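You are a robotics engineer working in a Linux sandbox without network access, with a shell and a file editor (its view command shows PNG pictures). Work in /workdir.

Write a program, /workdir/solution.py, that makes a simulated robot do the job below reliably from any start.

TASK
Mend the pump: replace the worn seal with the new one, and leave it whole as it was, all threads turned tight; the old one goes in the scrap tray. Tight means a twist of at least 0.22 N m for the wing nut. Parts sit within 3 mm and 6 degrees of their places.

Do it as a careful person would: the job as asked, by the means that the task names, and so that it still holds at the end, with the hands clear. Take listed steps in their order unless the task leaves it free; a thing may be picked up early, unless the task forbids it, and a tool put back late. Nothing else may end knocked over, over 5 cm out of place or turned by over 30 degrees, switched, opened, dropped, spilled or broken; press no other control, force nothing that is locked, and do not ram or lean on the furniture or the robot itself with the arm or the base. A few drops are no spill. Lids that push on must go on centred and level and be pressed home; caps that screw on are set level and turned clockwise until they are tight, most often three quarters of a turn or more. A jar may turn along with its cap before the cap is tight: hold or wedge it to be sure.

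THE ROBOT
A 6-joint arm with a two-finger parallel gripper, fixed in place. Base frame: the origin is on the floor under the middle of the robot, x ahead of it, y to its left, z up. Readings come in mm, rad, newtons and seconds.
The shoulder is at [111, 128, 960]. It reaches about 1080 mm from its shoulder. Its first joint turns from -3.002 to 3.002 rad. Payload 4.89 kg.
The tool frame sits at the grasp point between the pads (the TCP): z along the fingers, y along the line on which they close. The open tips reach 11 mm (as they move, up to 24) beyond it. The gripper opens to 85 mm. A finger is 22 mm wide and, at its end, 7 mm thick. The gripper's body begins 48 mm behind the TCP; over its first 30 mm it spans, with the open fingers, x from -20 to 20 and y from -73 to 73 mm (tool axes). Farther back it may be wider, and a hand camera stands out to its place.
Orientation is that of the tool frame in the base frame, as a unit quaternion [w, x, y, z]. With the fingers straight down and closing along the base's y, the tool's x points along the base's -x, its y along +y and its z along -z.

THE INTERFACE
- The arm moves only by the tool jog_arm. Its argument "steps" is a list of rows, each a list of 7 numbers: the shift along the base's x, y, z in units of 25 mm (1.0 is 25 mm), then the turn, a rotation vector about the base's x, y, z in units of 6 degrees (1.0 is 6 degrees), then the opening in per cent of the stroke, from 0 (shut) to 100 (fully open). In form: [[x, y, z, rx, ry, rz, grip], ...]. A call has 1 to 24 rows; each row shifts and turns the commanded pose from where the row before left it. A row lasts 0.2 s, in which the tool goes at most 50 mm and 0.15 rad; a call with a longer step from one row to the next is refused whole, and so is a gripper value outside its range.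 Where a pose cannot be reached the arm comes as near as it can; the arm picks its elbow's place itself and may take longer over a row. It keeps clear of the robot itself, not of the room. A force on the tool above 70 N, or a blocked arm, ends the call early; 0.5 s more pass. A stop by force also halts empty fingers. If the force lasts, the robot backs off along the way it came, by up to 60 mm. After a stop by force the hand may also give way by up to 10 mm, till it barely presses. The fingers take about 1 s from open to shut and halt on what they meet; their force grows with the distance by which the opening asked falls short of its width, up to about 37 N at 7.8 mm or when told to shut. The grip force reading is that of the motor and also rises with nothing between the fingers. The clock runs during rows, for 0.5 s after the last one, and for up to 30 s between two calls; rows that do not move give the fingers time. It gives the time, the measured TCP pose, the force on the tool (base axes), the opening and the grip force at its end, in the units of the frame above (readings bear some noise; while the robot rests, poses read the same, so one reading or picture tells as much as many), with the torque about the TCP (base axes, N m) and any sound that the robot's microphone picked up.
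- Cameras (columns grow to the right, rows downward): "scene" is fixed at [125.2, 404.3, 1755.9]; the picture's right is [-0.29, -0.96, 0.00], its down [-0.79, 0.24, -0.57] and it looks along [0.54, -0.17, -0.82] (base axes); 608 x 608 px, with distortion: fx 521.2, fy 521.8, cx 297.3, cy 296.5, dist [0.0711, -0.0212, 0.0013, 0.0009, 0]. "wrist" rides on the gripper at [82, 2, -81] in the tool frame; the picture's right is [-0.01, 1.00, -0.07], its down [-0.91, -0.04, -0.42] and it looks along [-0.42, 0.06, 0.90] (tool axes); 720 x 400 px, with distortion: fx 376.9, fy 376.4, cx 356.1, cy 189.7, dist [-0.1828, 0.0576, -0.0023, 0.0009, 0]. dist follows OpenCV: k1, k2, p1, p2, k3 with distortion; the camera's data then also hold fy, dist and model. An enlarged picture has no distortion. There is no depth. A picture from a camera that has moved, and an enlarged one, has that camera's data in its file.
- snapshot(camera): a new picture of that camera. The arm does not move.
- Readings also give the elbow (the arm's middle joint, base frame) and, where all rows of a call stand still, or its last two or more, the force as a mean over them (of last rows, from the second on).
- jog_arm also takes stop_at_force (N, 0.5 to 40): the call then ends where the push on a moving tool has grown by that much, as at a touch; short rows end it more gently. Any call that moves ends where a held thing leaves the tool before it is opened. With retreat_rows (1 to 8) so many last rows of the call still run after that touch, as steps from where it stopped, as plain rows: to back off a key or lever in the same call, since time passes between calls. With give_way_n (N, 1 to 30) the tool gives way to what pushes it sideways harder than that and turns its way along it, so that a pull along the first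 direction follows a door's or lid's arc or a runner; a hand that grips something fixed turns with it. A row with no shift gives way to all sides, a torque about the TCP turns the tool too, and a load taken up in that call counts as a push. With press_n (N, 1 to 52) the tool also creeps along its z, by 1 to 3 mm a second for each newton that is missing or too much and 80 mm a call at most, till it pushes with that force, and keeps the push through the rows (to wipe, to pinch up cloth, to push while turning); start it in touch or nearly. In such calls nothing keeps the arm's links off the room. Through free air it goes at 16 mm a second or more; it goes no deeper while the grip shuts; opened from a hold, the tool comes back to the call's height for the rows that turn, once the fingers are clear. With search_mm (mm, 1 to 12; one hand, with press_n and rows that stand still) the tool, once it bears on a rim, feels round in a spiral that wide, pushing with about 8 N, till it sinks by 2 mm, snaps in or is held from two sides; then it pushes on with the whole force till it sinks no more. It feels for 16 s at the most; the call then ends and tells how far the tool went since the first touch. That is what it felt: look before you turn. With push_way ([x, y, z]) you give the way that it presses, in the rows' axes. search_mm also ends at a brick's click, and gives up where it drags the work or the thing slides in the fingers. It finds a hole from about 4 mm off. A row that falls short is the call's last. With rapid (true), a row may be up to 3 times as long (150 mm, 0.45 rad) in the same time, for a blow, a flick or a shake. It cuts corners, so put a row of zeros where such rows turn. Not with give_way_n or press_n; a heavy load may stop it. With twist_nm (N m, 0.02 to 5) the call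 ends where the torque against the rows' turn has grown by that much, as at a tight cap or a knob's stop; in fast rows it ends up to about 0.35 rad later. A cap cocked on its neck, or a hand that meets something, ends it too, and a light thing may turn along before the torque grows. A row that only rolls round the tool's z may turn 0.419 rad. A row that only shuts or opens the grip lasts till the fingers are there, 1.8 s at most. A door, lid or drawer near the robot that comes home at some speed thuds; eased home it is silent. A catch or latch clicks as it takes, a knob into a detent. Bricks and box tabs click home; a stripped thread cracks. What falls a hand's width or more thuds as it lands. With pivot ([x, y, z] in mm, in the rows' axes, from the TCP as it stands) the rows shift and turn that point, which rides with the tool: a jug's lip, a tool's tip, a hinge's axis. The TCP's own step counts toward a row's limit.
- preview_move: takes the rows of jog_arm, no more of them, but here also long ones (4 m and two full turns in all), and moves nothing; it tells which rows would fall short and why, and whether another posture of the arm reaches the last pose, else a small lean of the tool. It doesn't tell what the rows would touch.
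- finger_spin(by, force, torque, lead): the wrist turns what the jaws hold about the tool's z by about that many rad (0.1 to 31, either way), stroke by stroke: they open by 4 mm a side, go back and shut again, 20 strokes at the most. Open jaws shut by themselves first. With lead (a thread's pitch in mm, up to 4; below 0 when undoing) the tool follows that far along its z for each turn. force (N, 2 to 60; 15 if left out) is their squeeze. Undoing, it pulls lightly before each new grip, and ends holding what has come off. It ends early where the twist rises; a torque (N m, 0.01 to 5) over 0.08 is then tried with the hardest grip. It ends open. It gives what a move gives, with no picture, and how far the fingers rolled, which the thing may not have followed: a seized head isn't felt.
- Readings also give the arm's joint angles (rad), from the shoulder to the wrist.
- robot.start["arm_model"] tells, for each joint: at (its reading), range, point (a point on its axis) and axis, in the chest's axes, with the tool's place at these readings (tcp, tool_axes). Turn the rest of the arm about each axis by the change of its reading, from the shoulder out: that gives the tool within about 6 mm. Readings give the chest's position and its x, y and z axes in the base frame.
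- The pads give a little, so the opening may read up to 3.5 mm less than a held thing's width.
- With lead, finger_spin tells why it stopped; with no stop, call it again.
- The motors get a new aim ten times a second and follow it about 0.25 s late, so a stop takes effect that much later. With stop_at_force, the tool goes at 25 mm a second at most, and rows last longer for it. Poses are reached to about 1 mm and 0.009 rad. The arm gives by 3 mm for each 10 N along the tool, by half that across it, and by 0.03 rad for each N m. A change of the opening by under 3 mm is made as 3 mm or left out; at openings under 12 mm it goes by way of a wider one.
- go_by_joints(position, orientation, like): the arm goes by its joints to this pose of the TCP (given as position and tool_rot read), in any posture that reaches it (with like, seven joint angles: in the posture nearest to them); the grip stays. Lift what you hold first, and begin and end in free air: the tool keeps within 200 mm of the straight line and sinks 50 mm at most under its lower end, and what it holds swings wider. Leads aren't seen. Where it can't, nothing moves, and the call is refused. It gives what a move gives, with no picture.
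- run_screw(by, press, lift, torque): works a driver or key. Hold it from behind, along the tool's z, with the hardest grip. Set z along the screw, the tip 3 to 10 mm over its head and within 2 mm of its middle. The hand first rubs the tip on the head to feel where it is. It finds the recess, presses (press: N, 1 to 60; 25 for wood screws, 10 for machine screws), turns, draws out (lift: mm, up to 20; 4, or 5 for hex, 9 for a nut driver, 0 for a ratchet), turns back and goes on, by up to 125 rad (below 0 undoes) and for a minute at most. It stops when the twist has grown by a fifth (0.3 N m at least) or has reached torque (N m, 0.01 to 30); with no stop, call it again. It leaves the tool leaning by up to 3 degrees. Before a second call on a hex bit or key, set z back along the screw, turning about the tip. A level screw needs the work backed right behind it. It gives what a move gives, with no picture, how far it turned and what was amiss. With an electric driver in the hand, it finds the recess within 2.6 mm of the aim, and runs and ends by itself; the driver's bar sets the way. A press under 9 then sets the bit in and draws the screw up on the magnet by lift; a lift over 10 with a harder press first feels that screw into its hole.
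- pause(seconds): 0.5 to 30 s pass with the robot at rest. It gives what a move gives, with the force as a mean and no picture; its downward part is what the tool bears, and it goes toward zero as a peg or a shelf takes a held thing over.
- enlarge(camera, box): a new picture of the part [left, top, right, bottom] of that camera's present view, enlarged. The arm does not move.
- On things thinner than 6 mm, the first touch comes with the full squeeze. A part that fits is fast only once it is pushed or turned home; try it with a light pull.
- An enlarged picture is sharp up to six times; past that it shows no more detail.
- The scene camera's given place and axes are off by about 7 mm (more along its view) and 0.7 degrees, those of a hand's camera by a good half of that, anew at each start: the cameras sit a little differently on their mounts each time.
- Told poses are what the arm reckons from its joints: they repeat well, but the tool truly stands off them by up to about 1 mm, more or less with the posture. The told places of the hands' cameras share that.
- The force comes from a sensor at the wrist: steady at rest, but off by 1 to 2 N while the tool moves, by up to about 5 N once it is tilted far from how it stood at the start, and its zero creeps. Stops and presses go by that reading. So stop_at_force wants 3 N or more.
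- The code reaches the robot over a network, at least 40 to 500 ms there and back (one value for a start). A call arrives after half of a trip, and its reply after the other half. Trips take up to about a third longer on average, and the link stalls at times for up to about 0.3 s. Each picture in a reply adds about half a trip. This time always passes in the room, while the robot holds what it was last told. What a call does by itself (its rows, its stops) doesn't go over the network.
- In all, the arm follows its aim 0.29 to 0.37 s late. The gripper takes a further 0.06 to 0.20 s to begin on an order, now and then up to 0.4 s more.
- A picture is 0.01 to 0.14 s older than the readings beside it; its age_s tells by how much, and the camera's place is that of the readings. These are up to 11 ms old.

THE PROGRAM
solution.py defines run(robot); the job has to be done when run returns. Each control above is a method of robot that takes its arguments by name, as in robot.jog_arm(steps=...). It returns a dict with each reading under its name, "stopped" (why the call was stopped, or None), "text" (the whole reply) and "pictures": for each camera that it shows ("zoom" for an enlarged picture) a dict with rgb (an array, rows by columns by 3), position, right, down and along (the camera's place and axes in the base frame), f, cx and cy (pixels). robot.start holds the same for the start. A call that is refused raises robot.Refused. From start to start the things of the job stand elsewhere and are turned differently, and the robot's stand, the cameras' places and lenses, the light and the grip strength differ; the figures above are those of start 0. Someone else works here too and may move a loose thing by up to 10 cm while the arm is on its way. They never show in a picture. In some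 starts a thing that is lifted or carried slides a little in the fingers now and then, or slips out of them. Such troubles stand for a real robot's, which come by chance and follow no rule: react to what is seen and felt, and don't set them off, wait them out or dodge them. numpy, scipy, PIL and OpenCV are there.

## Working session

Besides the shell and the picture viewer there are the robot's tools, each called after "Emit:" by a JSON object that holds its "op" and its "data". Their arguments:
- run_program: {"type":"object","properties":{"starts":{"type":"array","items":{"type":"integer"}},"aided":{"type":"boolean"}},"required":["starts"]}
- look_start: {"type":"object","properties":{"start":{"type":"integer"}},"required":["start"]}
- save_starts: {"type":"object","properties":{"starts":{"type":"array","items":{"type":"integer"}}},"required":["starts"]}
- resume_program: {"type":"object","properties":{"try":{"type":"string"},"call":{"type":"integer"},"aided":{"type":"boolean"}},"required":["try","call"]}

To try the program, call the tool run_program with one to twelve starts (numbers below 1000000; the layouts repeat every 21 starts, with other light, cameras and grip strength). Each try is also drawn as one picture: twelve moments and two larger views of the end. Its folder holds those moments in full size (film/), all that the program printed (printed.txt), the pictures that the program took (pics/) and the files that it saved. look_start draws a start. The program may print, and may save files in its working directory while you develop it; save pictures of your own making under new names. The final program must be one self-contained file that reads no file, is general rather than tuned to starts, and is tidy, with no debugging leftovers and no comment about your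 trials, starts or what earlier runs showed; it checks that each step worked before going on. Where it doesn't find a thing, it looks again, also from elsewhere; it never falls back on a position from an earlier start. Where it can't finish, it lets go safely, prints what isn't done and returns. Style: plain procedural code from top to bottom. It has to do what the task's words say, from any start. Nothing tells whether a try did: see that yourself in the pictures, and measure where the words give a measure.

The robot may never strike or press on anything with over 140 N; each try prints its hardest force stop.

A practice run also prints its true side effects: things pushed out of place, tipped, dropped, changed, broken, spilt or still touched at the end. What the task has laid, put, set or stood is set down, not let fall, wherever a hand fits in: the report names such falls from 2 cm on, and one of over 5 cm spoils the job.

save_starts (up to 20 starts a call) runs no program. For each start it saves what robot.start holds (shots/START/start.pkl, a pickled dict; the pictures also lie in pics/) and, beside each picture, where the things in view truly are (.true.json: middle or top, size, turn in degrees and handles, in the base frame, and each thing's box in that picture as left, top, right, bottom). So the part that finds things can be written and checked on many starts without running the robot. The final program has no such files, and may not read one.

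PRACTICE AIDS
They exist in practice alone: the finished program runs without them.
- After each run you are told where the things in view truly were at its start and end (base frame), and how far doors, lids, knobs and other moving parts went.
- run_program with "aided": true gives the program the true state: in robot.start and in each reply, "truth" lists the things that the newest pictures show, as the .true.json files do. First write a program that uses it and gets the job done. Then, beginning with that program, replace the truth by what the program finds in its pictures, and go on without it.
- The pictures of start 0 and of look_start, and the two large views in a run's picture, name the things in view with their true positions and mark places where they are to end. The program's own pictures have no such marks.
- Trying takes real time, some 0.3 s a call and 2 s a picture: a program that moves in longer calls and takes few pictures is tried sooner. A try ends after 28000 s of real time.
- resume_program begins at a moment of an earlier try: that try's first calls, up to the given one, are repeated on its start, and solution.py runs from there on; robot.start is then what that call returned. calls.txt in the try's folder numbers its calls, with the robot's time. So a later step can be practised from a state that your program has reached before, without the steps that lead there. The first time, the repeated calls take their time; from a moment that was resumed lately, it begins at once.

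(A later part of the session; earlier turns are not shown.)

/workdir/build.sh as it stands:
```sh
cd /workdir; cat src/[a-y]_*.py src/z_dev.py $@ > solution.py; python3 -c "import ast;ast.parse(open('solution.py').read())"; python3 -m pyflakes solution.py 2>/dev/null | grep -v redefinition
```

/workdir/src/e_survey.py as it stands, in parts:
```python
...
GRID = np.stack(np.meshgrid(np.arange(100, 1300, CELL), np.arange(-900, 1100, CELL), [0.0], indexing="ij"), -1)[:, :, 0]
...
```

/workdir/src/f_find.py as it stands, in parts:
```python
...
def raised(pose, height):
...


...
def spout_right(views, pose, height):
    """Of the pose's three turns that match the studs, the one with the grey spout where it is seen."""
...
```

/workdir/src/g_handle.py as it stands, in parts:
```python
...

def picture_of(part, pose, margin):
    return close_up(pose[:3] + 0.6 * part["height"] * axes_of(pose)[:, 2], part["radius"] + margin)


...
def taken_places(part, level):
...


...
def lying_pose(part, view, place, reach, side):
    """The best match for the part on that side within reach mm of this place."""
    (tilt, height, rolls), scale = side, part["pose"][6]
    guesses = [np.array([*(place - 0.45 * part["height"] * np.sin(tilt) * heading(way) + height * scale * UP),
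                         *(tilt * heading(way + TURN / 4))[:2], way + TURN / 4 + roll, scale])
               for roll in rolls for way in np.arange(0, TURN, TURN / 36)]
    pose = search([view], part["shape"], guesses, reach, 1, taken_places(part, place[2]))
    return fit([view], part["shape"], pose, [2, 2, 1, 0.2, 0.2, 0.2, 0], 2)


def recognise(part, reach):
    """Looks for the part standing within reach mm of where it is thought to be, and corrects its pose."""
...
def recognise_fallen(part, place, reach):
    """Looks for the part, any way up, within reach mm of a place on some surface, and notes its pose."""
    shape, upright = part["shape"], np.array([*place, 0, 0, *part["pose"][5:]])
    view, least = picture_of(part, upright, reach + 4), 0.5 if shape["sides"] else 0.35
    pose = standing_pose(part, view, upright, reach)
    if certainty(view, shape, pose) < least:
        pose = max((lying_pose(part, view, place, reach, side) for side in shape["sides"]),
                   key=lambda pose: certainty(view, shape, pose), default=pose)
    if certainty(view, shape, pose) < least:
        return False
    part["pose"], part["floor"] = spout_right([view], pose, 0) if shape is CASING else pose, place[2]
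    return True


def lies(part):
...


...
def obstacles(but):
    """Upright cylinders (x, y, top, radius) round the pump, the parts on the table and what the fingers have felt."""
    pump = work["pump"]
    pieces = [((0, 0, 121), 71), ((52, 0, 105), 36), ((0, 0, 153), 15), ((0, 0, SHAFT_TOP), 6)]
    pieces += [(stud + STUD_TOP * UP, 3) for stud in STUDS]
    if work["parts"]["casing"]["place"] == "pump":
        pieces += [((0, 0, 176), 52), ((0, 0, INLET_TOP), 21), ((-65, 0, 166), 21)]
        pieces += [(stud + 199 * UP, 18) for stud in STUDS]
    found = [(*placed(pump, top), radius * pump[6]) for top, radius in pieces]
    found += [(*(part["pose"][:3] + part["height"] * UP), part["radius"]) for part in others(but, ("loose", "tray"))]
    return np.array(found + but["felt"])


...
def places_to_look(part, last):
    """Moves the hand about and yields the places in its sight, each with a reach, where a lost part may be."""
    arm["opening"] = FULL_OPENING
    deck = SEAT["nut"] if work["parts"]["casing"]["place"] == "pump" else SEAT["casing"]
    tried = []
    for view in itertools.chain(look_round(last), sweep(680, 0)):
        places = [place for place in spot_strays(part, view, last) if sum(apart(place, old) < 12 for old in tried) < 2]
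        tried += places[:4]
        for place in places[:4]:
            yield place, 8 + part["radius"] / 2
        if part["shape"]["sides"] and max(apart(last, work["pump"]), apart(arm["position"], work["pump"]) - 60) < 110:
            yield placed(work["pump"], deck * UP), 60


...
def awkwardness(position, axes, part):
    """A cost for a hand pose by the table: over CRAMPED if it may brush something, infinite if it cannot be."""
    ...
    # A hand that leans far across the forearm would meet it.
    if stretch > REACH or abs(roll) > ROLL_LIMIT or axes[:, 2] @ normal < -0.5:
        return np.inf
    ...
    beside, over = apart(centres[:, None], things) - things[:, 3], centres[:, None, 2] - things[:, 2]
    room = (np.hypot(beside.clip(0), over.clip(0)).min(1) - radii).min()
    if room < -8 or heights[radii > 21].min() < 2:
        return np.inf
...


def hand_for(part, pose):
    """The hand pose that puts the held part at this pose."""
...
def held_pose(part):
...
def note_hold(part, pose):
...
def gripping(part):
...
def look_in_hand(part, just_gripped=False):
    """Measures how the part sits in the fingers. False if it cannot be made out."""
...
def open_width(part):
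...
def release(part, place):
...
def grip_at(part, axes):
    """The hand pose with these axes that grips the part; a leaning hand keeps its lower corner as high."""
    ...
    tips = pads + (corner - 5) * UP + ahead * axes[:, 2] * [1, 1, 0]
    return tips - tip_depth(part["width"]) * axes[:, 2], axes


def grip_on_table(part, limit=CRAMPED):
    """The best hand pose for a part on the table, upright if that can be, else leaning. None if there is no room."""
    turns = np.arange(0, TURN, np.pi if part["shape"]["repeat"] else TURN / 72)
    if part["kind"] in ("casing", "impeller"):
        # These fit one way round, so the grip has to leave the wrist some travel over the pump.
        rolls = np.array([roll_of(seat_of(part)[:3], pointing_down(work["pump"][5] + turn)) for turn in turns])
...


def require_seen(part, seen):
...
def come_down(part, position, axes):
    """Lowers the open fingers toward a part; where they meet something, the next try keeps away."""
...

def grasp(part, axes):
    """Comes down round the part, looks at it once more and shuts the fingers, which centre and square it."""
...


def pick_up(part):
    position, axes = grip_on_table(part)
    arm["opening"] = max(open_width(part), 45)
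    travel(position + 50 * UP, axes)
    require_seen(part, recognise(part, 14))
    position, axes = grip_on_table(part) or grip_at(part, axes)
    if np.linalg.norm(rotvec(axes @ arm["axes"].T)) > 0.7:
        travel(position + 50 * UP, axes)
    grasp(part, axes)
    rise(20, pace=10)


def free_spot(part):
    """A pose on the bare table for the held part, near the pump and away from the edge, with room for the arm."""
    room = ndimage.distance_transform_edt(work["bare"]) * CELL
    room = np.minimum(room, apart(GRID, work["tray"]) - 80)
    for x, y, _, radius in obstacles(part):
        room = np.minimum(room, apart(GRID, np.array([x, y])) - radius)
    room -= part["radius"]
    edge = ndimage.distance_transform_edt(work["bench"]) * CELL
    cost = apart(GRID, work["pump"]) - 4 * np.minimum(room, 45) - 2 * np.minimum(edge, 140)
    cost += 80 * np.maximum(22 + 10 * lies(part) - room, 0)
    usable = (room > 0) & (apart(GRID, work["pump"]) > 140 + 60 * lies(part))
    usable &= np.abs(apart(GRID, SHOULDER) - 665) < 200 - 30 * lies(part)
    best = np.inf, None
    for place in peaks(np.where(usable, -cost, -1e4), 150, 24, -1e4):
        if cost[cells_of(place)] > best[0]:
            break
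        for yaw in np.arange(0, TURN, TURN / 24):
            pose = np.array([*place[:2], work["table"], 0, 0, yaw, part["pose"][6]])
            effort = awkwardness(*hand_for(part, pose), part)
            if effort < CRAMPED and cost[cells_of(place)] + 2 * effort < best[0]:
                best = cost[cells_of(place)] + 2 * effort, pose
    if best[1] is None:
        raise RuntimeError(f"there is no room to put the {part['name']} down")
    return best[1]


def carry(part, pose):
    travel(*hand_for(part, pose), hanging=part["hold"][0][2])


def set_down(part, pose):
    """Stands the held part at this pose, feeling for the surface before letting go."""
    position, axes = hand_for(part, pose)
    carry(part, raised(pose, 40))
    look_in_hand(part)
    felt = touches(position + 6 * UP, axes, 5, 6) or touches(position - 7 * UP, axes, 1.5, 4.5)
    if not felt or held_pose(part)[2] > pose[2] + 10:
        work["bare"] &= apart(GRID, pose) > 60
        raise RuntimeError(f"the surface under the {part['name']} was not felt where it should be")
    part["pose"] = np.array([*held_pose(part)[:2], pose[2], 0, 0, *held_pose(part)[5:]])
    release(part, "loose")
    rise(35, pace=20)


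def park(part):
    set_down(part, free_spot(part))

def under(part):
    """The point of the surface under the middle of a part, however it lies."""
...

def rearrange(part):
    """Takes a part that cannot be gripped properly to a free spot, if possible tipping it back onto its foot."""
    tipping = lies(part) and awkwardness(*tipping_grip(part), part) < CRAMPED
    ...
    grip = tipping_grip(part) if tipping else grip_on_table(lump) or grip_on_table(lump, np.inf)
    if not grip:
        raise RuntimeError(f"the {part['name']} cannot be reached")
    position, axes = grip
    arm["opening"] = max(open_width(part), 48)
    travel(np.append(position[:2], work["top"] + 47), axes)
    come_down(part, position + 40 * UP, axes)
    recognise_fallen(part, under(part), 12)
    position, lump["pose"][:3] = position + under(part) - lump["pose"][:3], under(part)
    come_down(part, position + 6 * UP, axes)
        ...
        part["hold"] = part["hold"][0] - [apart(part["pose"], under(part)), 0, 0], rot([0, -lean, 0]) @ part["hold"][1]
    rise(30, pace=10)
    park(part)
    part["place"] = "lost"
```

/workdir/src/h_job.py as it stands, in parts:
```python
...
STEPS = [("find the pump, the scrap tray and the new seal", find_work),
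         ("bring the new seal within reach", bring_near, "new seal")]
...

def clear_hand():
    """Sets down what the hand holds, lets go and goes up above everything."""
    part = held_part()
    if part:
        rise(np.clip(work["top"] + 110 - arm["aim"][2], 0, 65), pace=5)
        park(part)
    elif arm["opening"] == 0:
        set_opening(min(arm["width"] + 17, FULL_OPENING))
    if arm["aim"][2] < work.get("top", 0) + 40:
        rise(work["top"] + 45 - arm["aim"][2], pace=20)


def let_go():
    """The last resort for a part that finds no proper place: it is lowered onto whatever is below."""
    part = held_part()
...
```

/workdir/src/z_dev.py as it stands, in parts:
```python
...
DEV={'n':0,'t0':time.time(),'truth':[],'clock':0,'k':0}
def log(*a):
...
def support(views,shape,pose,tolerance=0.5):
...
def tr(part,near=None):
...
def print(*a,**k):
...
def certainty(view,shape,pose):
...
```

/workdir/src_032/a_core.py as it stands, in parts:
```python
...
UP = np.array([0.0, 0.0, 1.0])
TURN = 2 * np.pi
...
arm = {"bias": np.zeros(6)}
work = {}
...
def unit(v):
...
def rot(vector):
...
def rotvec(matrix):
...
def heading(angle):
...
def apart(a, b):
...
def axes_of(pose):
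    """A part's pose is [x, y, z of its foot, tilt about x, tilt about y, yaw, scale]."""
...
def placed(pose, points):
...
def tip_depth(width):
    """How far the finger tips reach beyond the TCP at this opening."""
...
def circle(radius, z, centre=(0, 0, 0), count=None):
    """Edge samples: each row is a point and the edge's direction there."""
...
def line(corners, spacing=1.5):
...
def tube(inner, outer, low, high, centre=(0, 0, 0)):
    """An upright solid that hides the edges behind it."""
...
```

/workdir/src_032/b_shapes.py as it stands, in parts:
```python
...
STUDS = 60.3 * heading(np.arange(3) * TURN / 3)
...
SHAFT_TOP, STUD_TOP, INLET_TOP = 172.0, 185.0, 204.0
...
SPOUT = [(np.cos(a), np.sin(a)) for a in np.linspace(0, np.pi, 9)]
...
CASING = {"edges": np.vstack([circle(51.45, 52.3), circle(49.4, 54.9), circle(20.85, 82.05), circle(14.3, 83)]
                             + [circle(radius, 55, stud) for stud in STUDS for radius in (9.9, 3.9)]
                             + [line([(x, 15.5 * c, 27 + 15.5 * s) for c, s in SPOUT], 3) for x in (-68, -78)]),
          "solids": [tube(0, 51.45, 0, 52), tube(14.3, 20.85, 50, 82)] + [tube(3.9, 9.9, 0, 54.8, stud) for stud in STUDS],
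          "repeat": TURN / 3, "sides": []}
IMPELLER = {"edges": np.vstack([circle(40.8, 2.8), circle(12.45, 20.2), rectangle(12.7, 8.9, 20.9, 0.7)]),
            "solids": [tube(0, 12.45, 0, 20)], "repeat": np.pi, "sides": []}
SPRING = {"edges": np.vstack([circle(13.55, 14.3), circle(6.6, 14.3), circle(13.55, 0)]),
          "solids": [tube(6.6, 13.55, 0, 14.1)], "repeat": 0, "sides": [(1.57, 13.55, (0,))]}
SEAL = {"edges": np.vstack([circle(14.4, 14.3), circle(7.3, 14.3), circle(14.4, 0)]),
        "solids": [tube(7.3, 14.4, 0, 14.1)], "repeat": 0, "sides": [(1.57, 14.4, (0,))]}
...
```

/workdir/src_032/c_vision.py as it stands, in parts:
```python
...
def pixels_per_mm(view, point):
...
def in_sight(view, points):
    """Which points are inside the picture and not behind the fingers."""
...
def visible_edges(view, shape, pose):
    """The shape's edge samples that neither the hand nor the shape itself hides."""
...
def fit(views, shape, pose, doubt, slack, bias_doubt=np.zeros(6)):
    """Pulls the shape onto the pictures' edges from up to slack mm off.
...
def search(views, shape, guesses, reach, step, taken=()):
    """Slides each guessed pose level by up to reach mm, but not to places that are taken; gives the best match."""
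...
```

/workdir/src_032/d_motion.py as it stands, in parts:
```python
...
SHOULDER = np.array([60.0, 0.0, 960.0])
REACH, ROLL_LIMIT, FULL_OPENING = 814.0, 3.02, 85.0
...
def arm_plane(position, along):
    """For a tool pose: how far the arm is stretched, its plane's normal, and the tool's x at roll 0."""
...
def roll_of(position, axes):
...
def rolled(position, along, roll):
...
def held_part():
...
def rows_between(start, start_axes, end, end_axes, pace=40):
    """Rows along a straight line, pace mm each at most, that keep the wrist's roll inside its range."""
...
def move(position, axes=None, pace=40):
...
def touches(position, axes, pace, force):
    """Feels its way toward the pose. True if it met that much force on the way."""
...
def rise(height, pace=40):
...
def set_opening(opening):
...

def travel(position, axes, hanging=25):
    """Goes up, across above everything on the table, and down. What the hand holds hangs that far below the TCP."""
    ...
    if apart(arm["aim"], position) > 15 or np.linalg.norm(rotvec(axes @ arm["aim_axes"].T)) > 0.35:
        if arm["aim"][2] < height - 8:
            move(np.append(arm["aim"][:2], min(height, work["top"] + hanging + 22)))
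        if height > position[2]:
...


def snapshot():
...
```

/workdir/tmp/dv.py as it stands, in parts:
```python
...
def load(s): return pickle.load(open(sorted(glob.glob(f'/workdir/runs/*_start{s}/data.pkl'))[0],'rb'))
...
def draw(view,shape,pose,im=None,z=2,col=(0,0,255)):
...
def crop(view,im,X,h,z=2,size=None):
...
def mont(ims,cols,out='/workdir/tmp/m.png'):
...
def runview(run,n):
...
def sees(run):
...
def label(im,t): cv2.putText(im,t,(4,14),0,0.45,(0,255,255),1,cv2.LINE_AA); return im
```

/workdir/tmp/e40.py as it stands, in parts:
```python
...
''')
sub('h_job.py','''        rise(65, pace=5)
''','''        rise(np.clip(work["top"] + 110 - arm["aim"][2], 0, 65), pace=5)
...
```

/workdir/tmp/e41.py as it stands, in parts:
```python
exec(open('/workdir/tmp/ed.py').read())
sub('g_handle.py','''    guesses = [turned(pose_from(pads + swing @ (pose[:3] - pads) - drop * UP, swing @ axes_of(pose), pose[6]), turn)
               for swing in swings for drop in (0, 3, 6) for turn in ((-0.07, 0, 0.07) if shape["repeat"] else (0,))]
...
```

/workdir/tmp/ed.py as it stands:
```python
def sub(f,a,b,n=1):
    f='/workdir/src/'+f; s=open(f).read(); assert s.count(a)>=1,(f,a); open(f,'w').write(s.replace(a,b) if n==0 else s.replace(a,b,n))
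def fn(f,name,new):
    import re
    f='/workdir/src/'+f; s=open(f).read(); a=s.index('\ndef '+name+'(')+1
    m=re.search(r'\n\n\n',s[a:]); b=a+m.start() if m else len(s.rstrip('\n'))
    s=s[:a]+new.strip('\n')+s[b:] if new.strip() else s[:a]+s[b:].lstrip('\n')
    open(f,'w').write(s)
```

View /workdir/tmp/m.png

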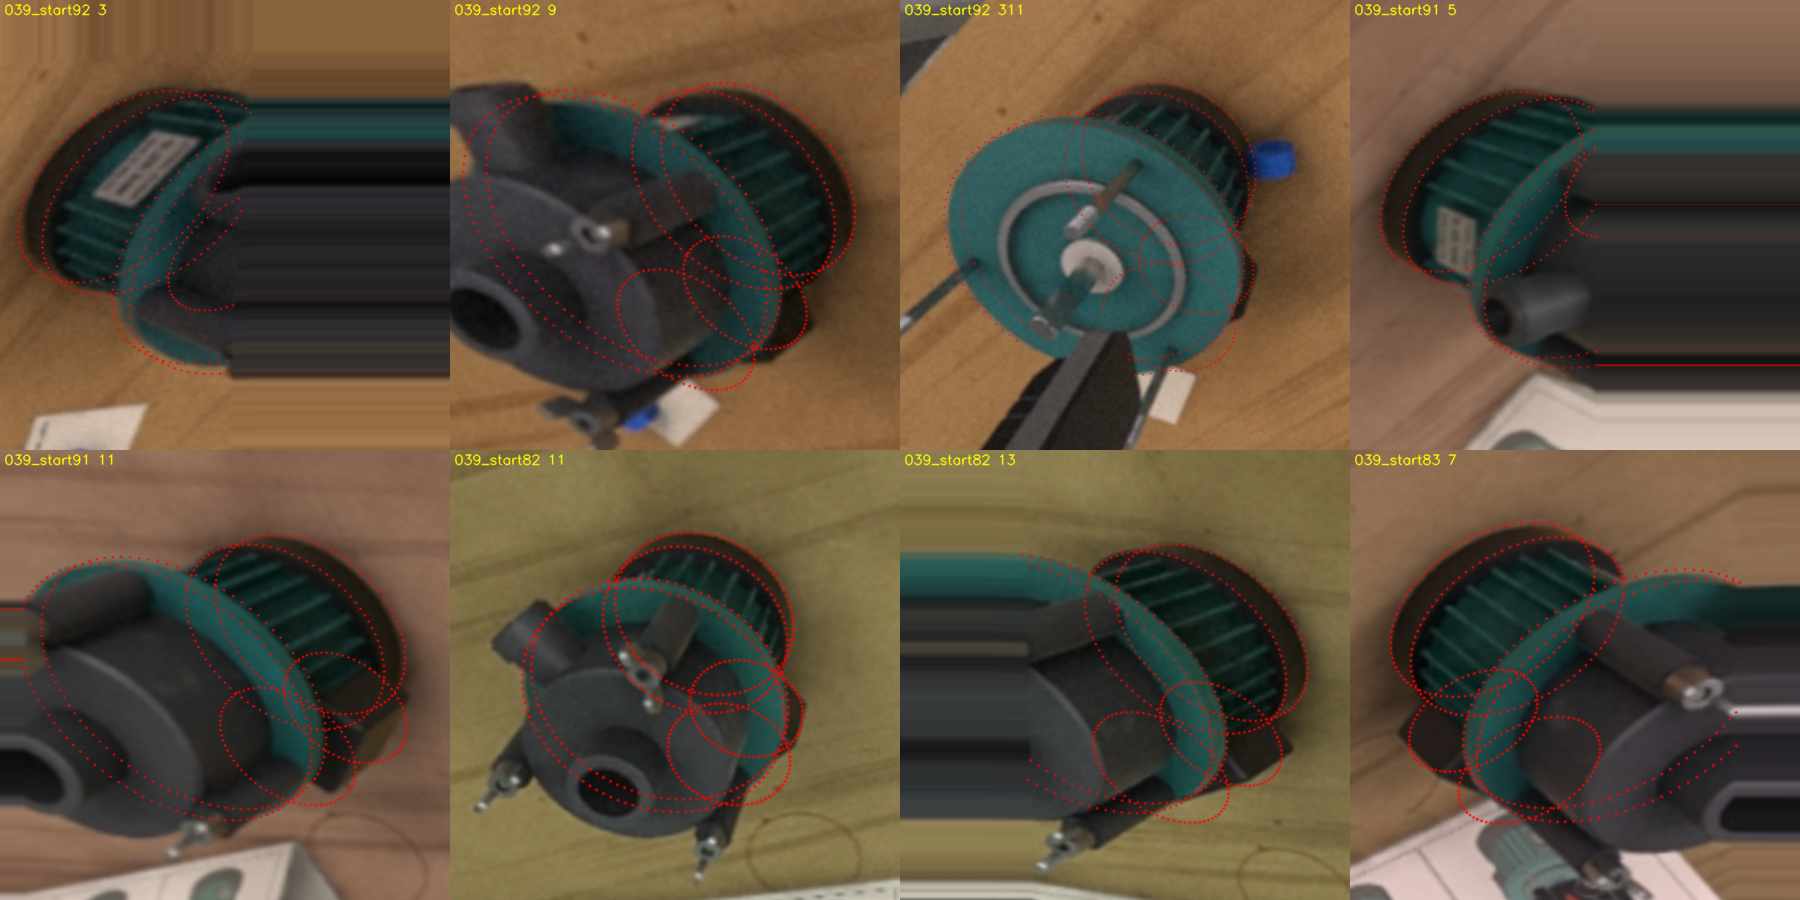

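```bash
cd /workdir; python3 - <<'E'
exec(open('/workdir/tmp/dv.py').read())
r='039_start71'; X=np.array([500,348,790.])
L=[n for n in sorted(int(f[:-4]) for f in os.listdir(f'runs/{r}/v')) if 228<n<298]
ims=[];out=[]
for n in L:
    v=runview(r,n)
    s=in_sight(v,X+70*heading(np.arange(12)*TURN/12)).mean()
    if s>0.8: out.append((n,round(s,2),round(pixels_per_mm(v,X),2),v['eye'].round())); ims.append(label(crop(v,cv2.resize(v['rgb'][...,::-1],None,fx=2,fy=2),X,105,size=400),str(n)))
for o in out: print(o)
mont(ims[:8],4)
E
```

```text
(244, np.float64(0.83), np.float64(1.21), array([ 521.,  593., 1096.]))
(245, np.float64(0.83), np.float64(1.28), array([ 521.,  593., 1096.]))
(256, np.float64(1.0), np.float64(1.03), array([ 703.,  571., 1096.]))
(257, np.float64(1.0), np.float64(0.89), array([ 703.,  571., 1096.]))
(258, np.float64(1.0), np.float64(0.87), array([ 703.,  571., 1096.]))
(259, np.float64(1.0), np.float64(1.08), array([ 703.,  571., 1096.]))
(260, np.float64(1.0), np.float64(1.29), array([ 703.,  571., 1096.]))
```

View /workdir/tmp/m.png

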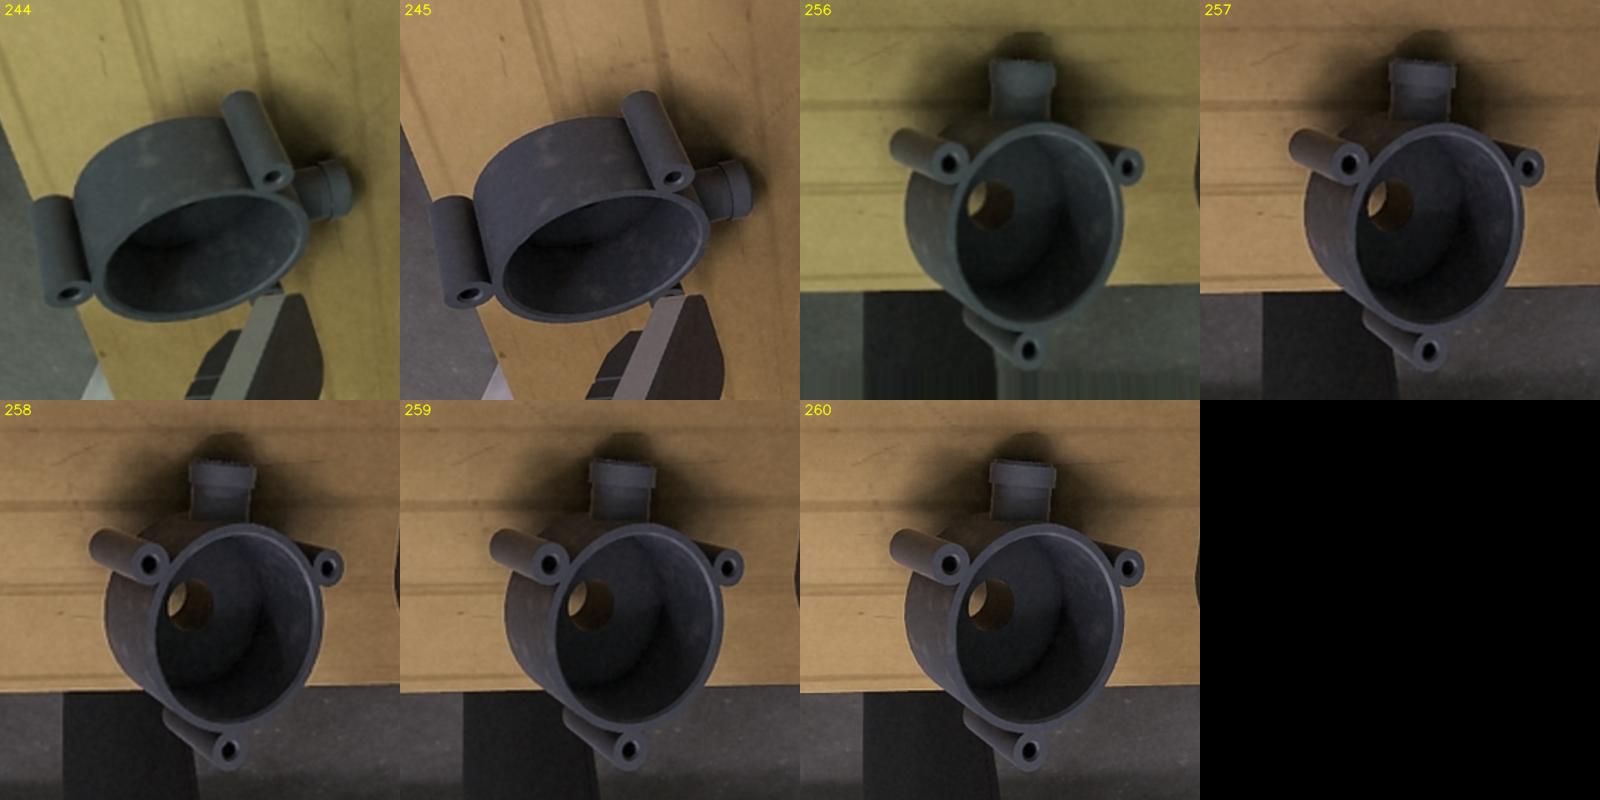

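```bash
cd /workdir; cp -r src src_039; cat > tmp/t42.py <<'E'
exec(open('/workdir/tmp/dv.py').read())
r='039_start71'; X=np.array([500,348,748.6])
i,n,a,w=pickle.load(open(f'runs/{r}/ck05.pkl','rb')); work.update(w); arm.update(a)
U=dict(CASING,edges=np.vstack([CASING['edges'],circle(51,0),circle(46.3,0)]+[circle(q,0,s) for s in STUDS for q in (9.5,3.9)]))
c=work['parts']['casing']; c['shape']=U
ims=[];vs=[]
for n in (239,245,260):
    v=runview(r,n); t=time.time(); vs.append(v)
    p=lying_pose(c,v,X,49,(2.51,79,(-1.57-0.45,-1.57+0.45,1.57-0.45,1.57+0.45)))
    way=np.arctan2(-p[3],p[4])
    print(n,p[:3],'tilt',np.hypot(*p[3:5]),'way',way,'roll',(p[5]-way-TURN/4+np.pi)%TURN-np.pi,'h',(p[2]-X[2])/p[6],support([v],U,p),certainty(v,U,p),time.time()-t)
p=fit(vs,U,p,[2,2,2,.1,.1,.1,0],2); way=np.arctan2(-p[3],p[4]); print(p,'tilt',np.hypot(*p[3:5]),'way',way,'roll',(p[5]-way-TURN/4+np.pi)%TURN-np.pi,'h',(p[2]-X[2])/p[6],[certainty(v,U,p) for v in vs])
for v in vs: ims.append(crop(v,draw(v,U,p,z=3),X+45*UP,95,z=3,size=620))
mont(ims,3)
E
python3 tmp/t42.py
```

```text
239 [521.1  345.13 826.76] tilt 2.5304546778019943 way 3.1304930183739716 roll 1.1486980460905212 h 80.11658602235671 0.6933797909407665 0.47781575466099474 5.913024425506592
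245 [520.29 346.48 826.51] tilt 2.5210788500000034 way 3.137412884166185 roll 1.151984391046093 h 79.8571903019472 0.7473118279569892 0.6032194766431243 6.039334297180176
260 [520.66 346.04 826.27] tilt 2.5152182141072035 way 3.1351068168986522 roll 1.154550939502891 h 79.61556509435239 0.7351598173515982 0.6571074755523579 6.111324310302734
[520.04 345.39 825.36  -0.01  -2.52   5.87   0.98] tilt 2.519878467084855 way 3.138700384074933 roll 1.1571469454925243 h 78.67959119552756 [np.float64(0.4747645929965835), np.float64(0.5501324931968018), np.float64(0.6317701243895593)]
```

View /workdir/tmp/m.png

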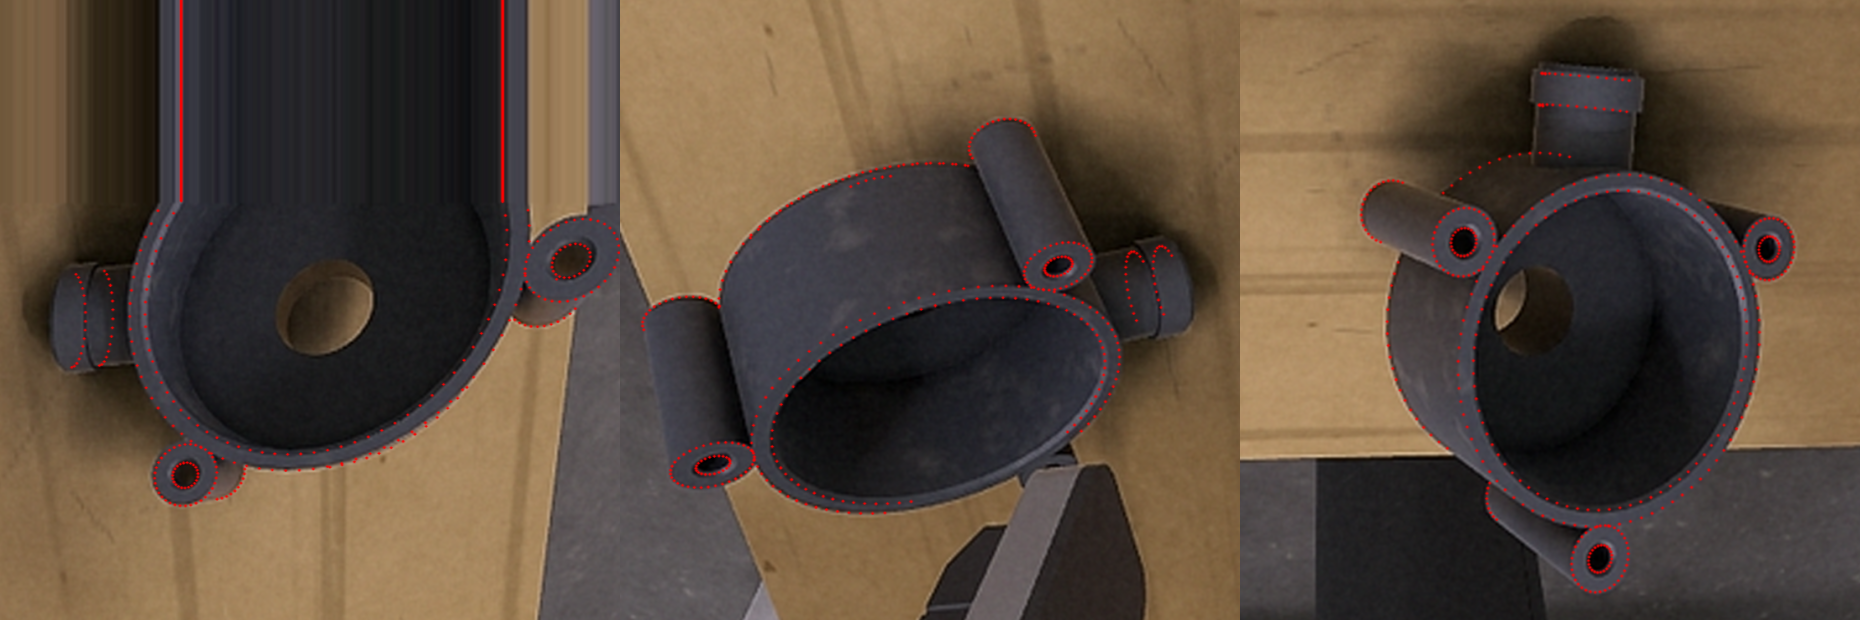

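```bash
cd /workdir; cat > tmp/e42.py <<'E'
exec(open('/workdir/tmp/ed.py').read())
sub('b_shapes.py','''                             + [line([(x, 15.5 * c, 27 + 15.5 * s) for c, s in SPOUT], 3) for x in (-68, -78)]),
          "solids": [tube(0, 51.45, 0, 52), tube(14.3, 20.85, 50, 82)] + [tube(3.9, 9.9, 0, 54.8, stud) for stud in STUDS],
          "repeat": TURN / 3, "sides": []}
''','''                             + [line([(x, 15.5 * c, 27 + 15.5 * s) for c, s in SPOUT], 3) for x in (-68, -78)]
                             + [circle(50.4, 0), circle(46.3, 0)]
                             + [circle(radius, 0, stud) for stud in STUDS for radius in (9.3, 3.9)]),
          "solids": [tube(0, 51.45, 0, 52), tube(14.3, 20.85, 50, 82), tube(0, 16, 12, 27, (-70, 0))]
          + [tube(3.9, 9.9, 0, 54.8, stud) for stud in STUDS],
          "repeat": TURN / 3,
          "sides": [(1.57, 51.45, (1.33, 1.81)), (2.37, 74.2, (1.36, 1.78)), (2.52, 79.7, (1.15, 1.99)), (3.14, 83, (0,))]}
''')
sub('d_motion.py','''def travel(position, axes, hanging=25):''','''def backed_off(position, axes):
    """For a hand low beside the pump, the place back along the tool from which the way up clears the flange."""
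    if position[2] > work["table"] + 120 or apart(position, work["pump"]) > 135:
        return position
    return position - 45 / max(np.hypot(*axes[:2, 2]), 0.35) * axes[:, 2]


def draw_back():
    clear = backed_off(arm["aim"], arm["aim_axes"])
    if clear[2] > arm["aim"][2]:
        move(clear, pace=10)


def travel(position, axes, hanging=25):''')
sub('d_motion.py','''> 0.35:
        if arm["aim"][2] < height - 8:''','''> 0.35:
        draw_back()
        if arm["aim"][2] < height - 8:''')
g='g_handle.py'
sub(g,'''    pose = search([view], part["shape"], guesses, reach, 1, taken_places(part, place[2]))
    return fit([view], part["shape"], pose, [2, 2, 1, 0.2, 0.2, 0.2, 0], 2)
''','''    step = 1 if is_small(part) else 2
    pose = search([view], part["shape"], guesses, reach, step, taken_places(part, place[2]))
    return fit([view], part["shape"], pose, [2, 2, 1, 0.2, 0.2, 0.2, 0], 2 * step)
''')
sub(g,'''def picture_of(part, pose, margin):''','''def is_small(part):
    return part["radius"] < 25


def picture_of(part, pose, margin):''')
sub(g,'''0.5 if shape["sides"] else 0.35''','''0.5 if is_small(part) else 0.35''')
sub(g,'''    part["pose"], part["floor"] = spout_right([view], pose, 0) if shape is CASING else pose, place[2]
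    return True
''','''    part["pose"], part["floor"] = pose, place[2]
    if shape is CASING and not lies(part):
        part["pose"] = spout_right([view], pose, 0)
    return True
''')
sub(g,'''if part["shape"]["sides"] and max(''','''if is_small(part) and max(''')
sub(g,'''    if part["kind"] in ("casing", "impeller"):
        # These fit one way round, so''','''    if not is_small(part):
        # The casing and the impeller fit one way round, so''')
sub(g,'''    pieces = [((0, 0, 121), 71), ((52, 0, 105), 36), ((0, 0, 153), 15), ((0, 0, SHAFT_TOP), 6)]
''','''    pieces = [((0, 0, 121), 71), ((52, 0, 105), 36), ((0, 0, 121), 58), ((0, 0, 153), 15), ((0, 0, SHAFT_TOP), 6)]
''')
sub(g,'''    room = (np.hypot(beside.clip(0), over.clip(0)).min(1) - radii).min()
''','''    # The finger tips pass under the first two things, the flange and the terminal box.
    beside[heights + 2 * radii < 40, :2] = np.inf
    room = (np.hypot(beside.clip(0), over.clip(0)).min(1) - radii).min()
''')
sub(g,'''    return tips - tip_depth(part["width"]) * axes[:, 2], axes
''','''    if tips[2] < work["table"] + 40:
        into_base = 58 * work["pump"][6] + 11 - apart(tips, work["pump"])
        tips += max(into_base, 0) * unit((tips - work["pump"][:3]) * [1, 1, 0])
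    return tips - tip_depth(part["width"]) * axes[:, 2], axes
''')
sub(g,'''def grasp(part, axes):''','''def approach(part, grip):
    """Feels its way down to 50 mm short of this hand pose."""
    if not grip:
        raise RuntimeError(f"the {part['name']} cannot be reached")
    hover, axes = grip[0] - 50 * grip[1][:, 2], grip[1]
    entry = backed_off(hover, axes)
    arm["opening"] = max(open_width(part), 46)
    travel(np.append(entry[:2], max(entry[2], work["top"] + 47)), axes)
    if entry is not hover:
        come_down(part, entry, axes)
    come_down(part, hover, axes)


def grasp(part, axes):''')
fn(g,'pick_up','''
def pick_up(part):
    approach(part, grip_on_table(part))
    require_seen(part, recognise(part, 14))
    grip = grip_on_table(part) or grip_at(part, arm["aim_axes"])
    if np.linalg.norm(rotvec(grip[1] @ arm["axes"].T)) > 0.7:
        approach(part, grip)
    grasp(part, grip[1])
    rise(20, pace=10)
''')
sub(g,'''    usable &= np.abs(apart(GRID, SHOULDER) - 665) < 200 - 30 * lies(part)
''','''    nearest, farthest = (580, 835) if lies(part) else (465, 865)
    usable &= (apart(GRID, SHOULDER) > nearest) & (apart(GRID, SHOULDER) < farthest)
''')
fn(g,'carry','''
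def carry(part, pose):
    offset, axes = part["hold"]
    travel(*hand_for(part, pose), hanging=np.linalg.norm(offset) + part["radius"] * np.hypot(*axes[:2, 2]))
''')
fn(g,'set_down','''
def set_down(part, pose):
    """Stands the held part at this pose, feeling for the surface before letting go."""
    position, axes = hand_for(part, pose)
    carry(part, raised(pose, 40))
    look_in_hand(part)
    # In a makeshift grip a part's height is less sure, and so is how it will stand.
    doubt, place = (7, "loose") if gripping(part) else (25, "lost")
    felt = touches(position + 6 * UP, axes, 5, 6) or touches(position - doubt * UP, axes, 1.5, 4.5)
    if not felt or held_pose(part)[2] > pose[2] + doubt + 3:
        work["bare"] &= apart(GRID, pose) > 60
        raise RuntimeError(f"the surface under the {part['name']} was not felt where it should be")
    part["pose"] = np.array([*held_pose(part)[:2], pose[2], 0, 0, *held_pose(part)[5:]])
    release(part, place)
    rise(35, pace=20)
''')
sub(g,'''    if not grip:
        raise RuntimeError(f"the {part['name']} cannot be reached")
    position, axes = grip
    arm["opening"] = max(open_width(part), 48)
    travel(np.append(position[:2], work["top"] + 47), axes)
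    come_down(part, position + 40 * UP, axes)
    recognise_fallen(part, under(part), 12)
''','''    approach(part, grip)
    recognise_fallen(part, under(part), 12)
    position, axes = grip
''')
sub(g,'''    rise(30, pace=10)
    park(part)
    part["place"] = "lost"
''','''    rise(20, pace=10)
    park(part)
    part["place"] = "lost"


def ear_grip(casing):
    """The hand pose on a high ear of the upturned casing from which it can be turned the farthest, or None."""
    pose = casing["pose"]
    frame, handy = axes_of(pose), UP + 0.3 * unit(SHOULDER - pose[:3])
    ears = sorted(unit(STUDS) @ frame.T, key=lambda ear: -ear @ handy)
    for ear, angle in itertools.product(ears, np.linspace(1.6, 0, 17)):
        axes = np.column_stack([ear, np.cross(frame[:, 2], ear), frame[:, 2]]) @ rot([0, -angle, 0])
        pads = placed(pose, 25 * UP) + (53 * pose[6] + 11 * np.abs(ear @ axes).sum()) * ear
        position = pads - (tip_depth(20) - 11) * axes[:, 2]
        if axes[2, 2] < -0.4 and awkwardness(position, axes, casing) < 160:
            return position, axes
    return None


def turn_over(casing):
    """Lets the upturned casing down onto its foot, or, where the wrist cannot, first turns an ear toward the robot."""
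    grip = ear_grip(casing)
    approach(casing, grip)
    come_down(casing, *grip)
    set_opening(0)
    require_seen(casing, arm["width"] > 12)
    note_hold(casing, casing["pose"])
    level = rot([0, np.pi - 1.15, 0]) if casing["hold"][1][2, 2] < 0.4 else arm["axes"].T
    points = (placed(casing["pose"], CASING["edges"][:, :3]) - arm["position"]) @ arm["axes"] @ level
    casing["hold"], casing["match"] = (level @ [*points[:, :2].mean(0), points[:, 2].min()], level), 0
    rise(20, pace=10)
    park(casing)
''')
sub(g,'''    if stretch > REACH or abs(roll)''','''    if not 300 < stretch <= REACH or abs(roll)''')
h='h_job.py'
sub(h,'''        rearrange(part)
''','''        if lies(part) and part["shape"] is CASING:
            turn_over(part)
        else:
            rearrange(part)
''')
fn(h,'clear_hand','''
def clear_hand():
    """Sets down what the hand holds, lets go and goes up above everything."""
    part = held_part()
    if part:
        draw_back()
        rise(np.clip(work["top"] + 110 - arm["aim"][2], 0, 65), pace=5)
        park(part)
    elif arm["opening"] == 0:
        set_opening(min(arm["width"] + 17, FULL_OPENING))
    if arm["aim"][2] < work.get("top", 0) + 40:
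        draw_back()
        rise(max(work["top"] + 45 - arm["aim"][2], 0), pace=20)
''')
E
python3 tmp/e42.py; cat > tmp/t43.py <<'E'
exec(open('/workdir/tmp/dv.py').read())
def ld(r,k):
    i,n,a,w=pickle.load(open(f'/workdir/runs/{r}/ck{k:02d}.pkl','rb')); work.clear(); work.update(w); arm.update(a)
    for p in work['parts'].values(): p['shape']=globals()[p['kind'].upper()]
    return i,n,a,w
if __name__=='__main__':
    r='039_start71'; X=np.array([490,358,748.6]); ld(r,5); c=work['parts']['casing']
    for n in (233,239,245,260):
        v=runview(r,n); t=time.time()
        ps=[lying_pose(c,v,X if n>233 else np.array([720,330,748.6]),49,s) for s in CASING['sides']]
        print(n,[(round(np.hypot(*p[3:5]),2),round(certainty(v,CASING,p),2)) for p in ps],time.time()-t)
    c['pose']=ps[2]; c['floor']=748.6; c['place']='loose'
    g=ear_grip(c); print(g,arm_plane(g[0],g[1][:,2]),roll_of(*g),awkwardness(*g,c),np.arccos(g[1][:,2]@axes_of(c['pose'])[:,2]))
    # upright supports, old against new
    out=[]
    for r in ('039_start83','039_start88','037_start79'):
        for n,name,sh,p,s in sees(r):
            if name=='CASING' and s>0.3:
                v=runview(r,n); out.append((n,s,support([v],CASING,p),certainty(v,sh,p),certainty(v,CASING,p),len(visible_edges(v,sh,p)),len(visible_edges(v,CASING,p))))
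    print(np.array(out)[:26])
    r='039_start92'; ld(r,9); s=work['parts']['new seal']
    lump=dict(s,shape={'repeat':0},pose=np.array([782.05,26.21,747.99,0,0,0,s['pose'][6]]))
    g=grip_on_table(lump); print(g,awkwardness(*g,lump),roll_of(*g))
E
python3 tmp/t43.py | sed 's/np.float64//g'
```

```text
233 [((1.56), (0.04)), ((2.35), (0.11)), ((2.54), (0.1)), ((3.15), (0.13))] 3.866628646850586
239 [((1.57), (0.04)), ((2.41), (0.25)), ((2.53), (0.41)), ((3.16), (0.27))] 3.6381657123565674
245 [((1.57), (0.08)), ((2.37), (0.22)), ((2.53), (0.62)), ((3.13), (0.1))] 3.814993143081665
260 [((1.57), (0.0)), ((2.41), (0.32)), ((2.52), (0.59)), ((3.12), (0.14))] 3.7372922897338867
(array([453.64, 315.5 , 854.79]), array([[-0.92, -0.32,  0.22],
       [-0.25,  0.92,  0.31],
       [-0.31,  0.23, -0.92]])) ((311.0761783372579), array([-0.28,  0.96,  0.  ]), array([-0.91, -0.27, -0.31])) 0.022699799206102364 23.76933469302763 0.8999999999999998
[[177.     0.82   0.76   0.69   0.69 467.   467.  ]
 [180.     0.77   0.77   0.66   0.66 422.   436.  ]
 [183.     0.75   0.76   0.63   0.64 406.   420.  ]
 [188.     0.88   0.88   0.84   0.84 406.   421.  ]
 [350.     0.7    0.6    0.7    0.53 188.   188.  ]
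 [350.     0.7    0.6    0.7    0.53 188.   188.  ]
 [353.     0.88   0.88   0.81   0.82 467.   471.  ]
 [356.     0.87   0.87   0.82   0.82 421.   436.  ]
 [359.     0.86   0.87   0.81   0.82 405.   419.  ]
 [364.     0.83   0.83   0.75   0.75 406.   420.  ]
 [371.     0.81   0.74   0.61   0.6  423.   438.  ]
 [185.     0.77   0.73   0.65   0.65 477.   477.  ]
 [188.     0.78   0.78   0.68   0.69 419.   435.  ]
 [192.     0.79   0.79   0.68   0.69 403.   419.  ]
 [197.     0.85   0.85   0.81   0.82 402.   418.  ]
 [388.     0.85   0.85   0.81   0.81 477.   488.  ]
 [391.     0.84   0.85   0.81   0.82 417.   433.  ]
 [394.     0.86   0.86   0.81   0.82 402.   418.  ]
 [399.     0.69   0.68   0.6    0.58 415.   431.  ]
 [406.     0.85   0.82   0.67   0.68 431.   447.  ]
 [221.     0.86   0.77   0.72   0.72 462.   462.  ]
 [224.     0.81   0.79   0.73   0.72 416.   431.  ]
 [227.     0.79   0.79   0.71   0.71 400.   415.  ]
 [232.     0.92   0.92   0.87   0.87 403.   418.  ]
 [404.     0.88   0.88   0.84   0.83 461.   465.  ]
 [407.     0.91   0.89   0.84   0.82 416.   431.  ]]
(array([781.15,  36.55, 776.39]), array([[-0.08,  1.  ,  0.04],
       [ 0.87,  0.09, -0.48],
       [-0.48,  0.  , -0.88]])) 86.99740120727022 1.5003622706348592
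```

```bash
cd /workdir; cat > tmp/mk.py <<'E'
# usage: mk.py run checkpoint call part x y z  -> resume state with that part lost
import sys
__name__='x'
exec(open('/workdir/tmp/t43.py').read())
r,k,call,name=sys.argv[1],int(sys.argv[2]),int(sys.argv[3]),sys.argv[4]
i,n,a,w=ld(r,k); p=w['parts'][name]; p['place']='lost'; p['pose'][:3]=[float(x) for x in sys.argv[5:8]]
a['aim']=None; a['opening']=17
pickle.dump((i,call,a,w),open('/workdir/tmp/ckx.pkl','wb')); open('/workdir/tmp/resume.txt','w').write('/workdir/tmp/ckx.pkl')
E
python3 - <<'E'
exec(open('/workdir/tmp/ed.py').read())
sub('z_dev.py',"    for p in work['parts'].values(): p['shape']=","    if arm['aim'] is None: arm.update(aim=arm['position'],aim_axes=arm['axes'])\n    for p in work['parts'].values(): p['shape']=")
E
python3 tmp/mk.py 039_start71 5 230 casing 600.9 492.8 820
cat > tmp/x1.py <<'E'

_att2=attempt
def attempt(label,*a):
    i=[s[0] for s in STEPS].index(label) if label in [s[0] for s in STEPS] else -1
    if i>DEV.get('first',0): return False
    return _att2(label,*a)
_rel=release
def release(part,place):
    r=arm['robot'].snapshot(camera='scene'); log('BEFORE',tr(part)); _rel(part,place); r=arm['robot'].snapshot(camera='scene'); log('AFTER',tr(part))
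_to=turn_over
def turn_over(c):
    if not DEV['k']:
        for d,lean in ((400,0),(360,0),(320,0),(520,0.6),(480,0.6),(440,0.6),(600,1),(560,1),(520,1),(480,1)):
            p=SHOULDER+d*heading(0.7); p[2]=850; ax=rolled(p,np.sin(lean)*heading(0.4)-np.cos(lean)*UP,0)
            rows=rows_between(arm['aim'],arm['aim_axes'],p,ax,60)
            log('PREVIEW',d,lean,arm_plane(p,ax[:,2])[0],arm['robot'].r.preview_move(steps=rows[:24])['text'][:200])
    DEV['k']+=1
    if DEV['k']>4: raise KeyError
    _to(c)
E
sh build.sh tmp/x1.py
```

```text
(no output)
```

Emit:
{"op": "resume_program", "data": {"try": "039_start71", "call": 230, "aided": true}}

```text
start 71: the program ran to its end; ended at 684 s after 88 calls; force stops 0; side effects: none; picture: runs/040_start71/film.png
truly, at the start (base frame, mm): pool pump motor middle [794.0, -43.0, 839.0], turned -64.0 degrees; new seal middle [991.0, -116.0, 757.0], turned -22.0 degrees; pump casing middle [786.0, -47.0, 907.0], turned -64.0 degrees; wing nut middle [844.0, -19.0, 931.0], turned 56.0 degrees; wing nut middle [742.0, -12.0, 932.0], turned -49.0 degrees; wing nut middle [787.0, -103.0, 930.0], turned -64.0 degrees; tray top [738.0, 338.0, 752.0], turned -61.0 degrees
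truly, at the end (base frame, mm): pool pump motor middle [794.0, -43.0, 839.0], turned -64.0 degrees; brass impeller middle [791.0, -45.0, 908.0], turned -64.0 degrees; pump casing middle [604.0, 495.0, 789.0], turned 120.0 degrees; wing nut middle [793.0, 125.0, 758.0], turned 165.0 degrees; wing nut middle [874.0, 140.0, 758.0], turned -16.0 degrees; wing nut middle [716.0, 156.0, 758.0], turned -31.0 degrees; tray top [738.0, 338.0, 752.0], turned -61.0 degrees; carbon brush box middle [523.0, 675.0, 757.0], turned -63.0 degrees; bearing box middle [403.0, 534.0, 757.0], turned -76.0 degrees; scrap tray middle [738.0, 338.0, 761.0], turned -61.0 degrees; white mailer right inner wall middle [345.0, 646.0, 750.0], turned to 0.0 degrees (shut 90.0, open 0.0); white mailer right wall top middle [325.0, 675.0, 750.0], turned to 0.0 degrees (shut 90.0, open 0.0); white mailer right back ear middle [377.0, 761.0, 750.0], turned to 0.0 degrees (shut 90.0, open 0.0); white mailer right outer wall middle [306.0, 703.0, 750.0], turned to 0.0 degrees (shut 90.0, open 0.0); white mailer right lid wing middle [448.0, 824.0, 750.0], turned to 0.0 degrees (shut 90.0, open 0.0)
truly, parts that move: white mailer right inner wall turns from 90 (shut) to 0 (open) degrees: 0 at the start, 0 to 0 on the way, 0 at the end; white mailer right wall top turns from 90 (shut) to 0 (open) degrees: 0 at the start, 0 to 0 on the way, 0 at the end; white mailer right back ear turns from 90 (shut) to 0 (open) degrees: 0 at the start, 0 to 0 on the way, 0 at the end; white mailer right outer wall turns from 90 (shut) to 0 (open) degrees: 0 at the start, 0 to 0 on the way, 0 at the end; white mailer right lid wing turns from 90 (shut) to 0 (open) degrees: 0 at the start, 0 to 0 on the way, 0 at the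 end; white mailer right front ear turns from 90 (shut) to 0 (open) degrees: -0 at the start, -0 to -0 on the way, -0 at the end
Not done: take off the impeller; take off the spring; put the worn seal in the scrap tray; fit the new seal; fit the spring; fit the impeller; fit the casing; fit and tighten the third wing nut; fit and tighten the second wing nut; fit and tighten the first wing nut; make sure that the worn seal is still in the scrap tray.
```

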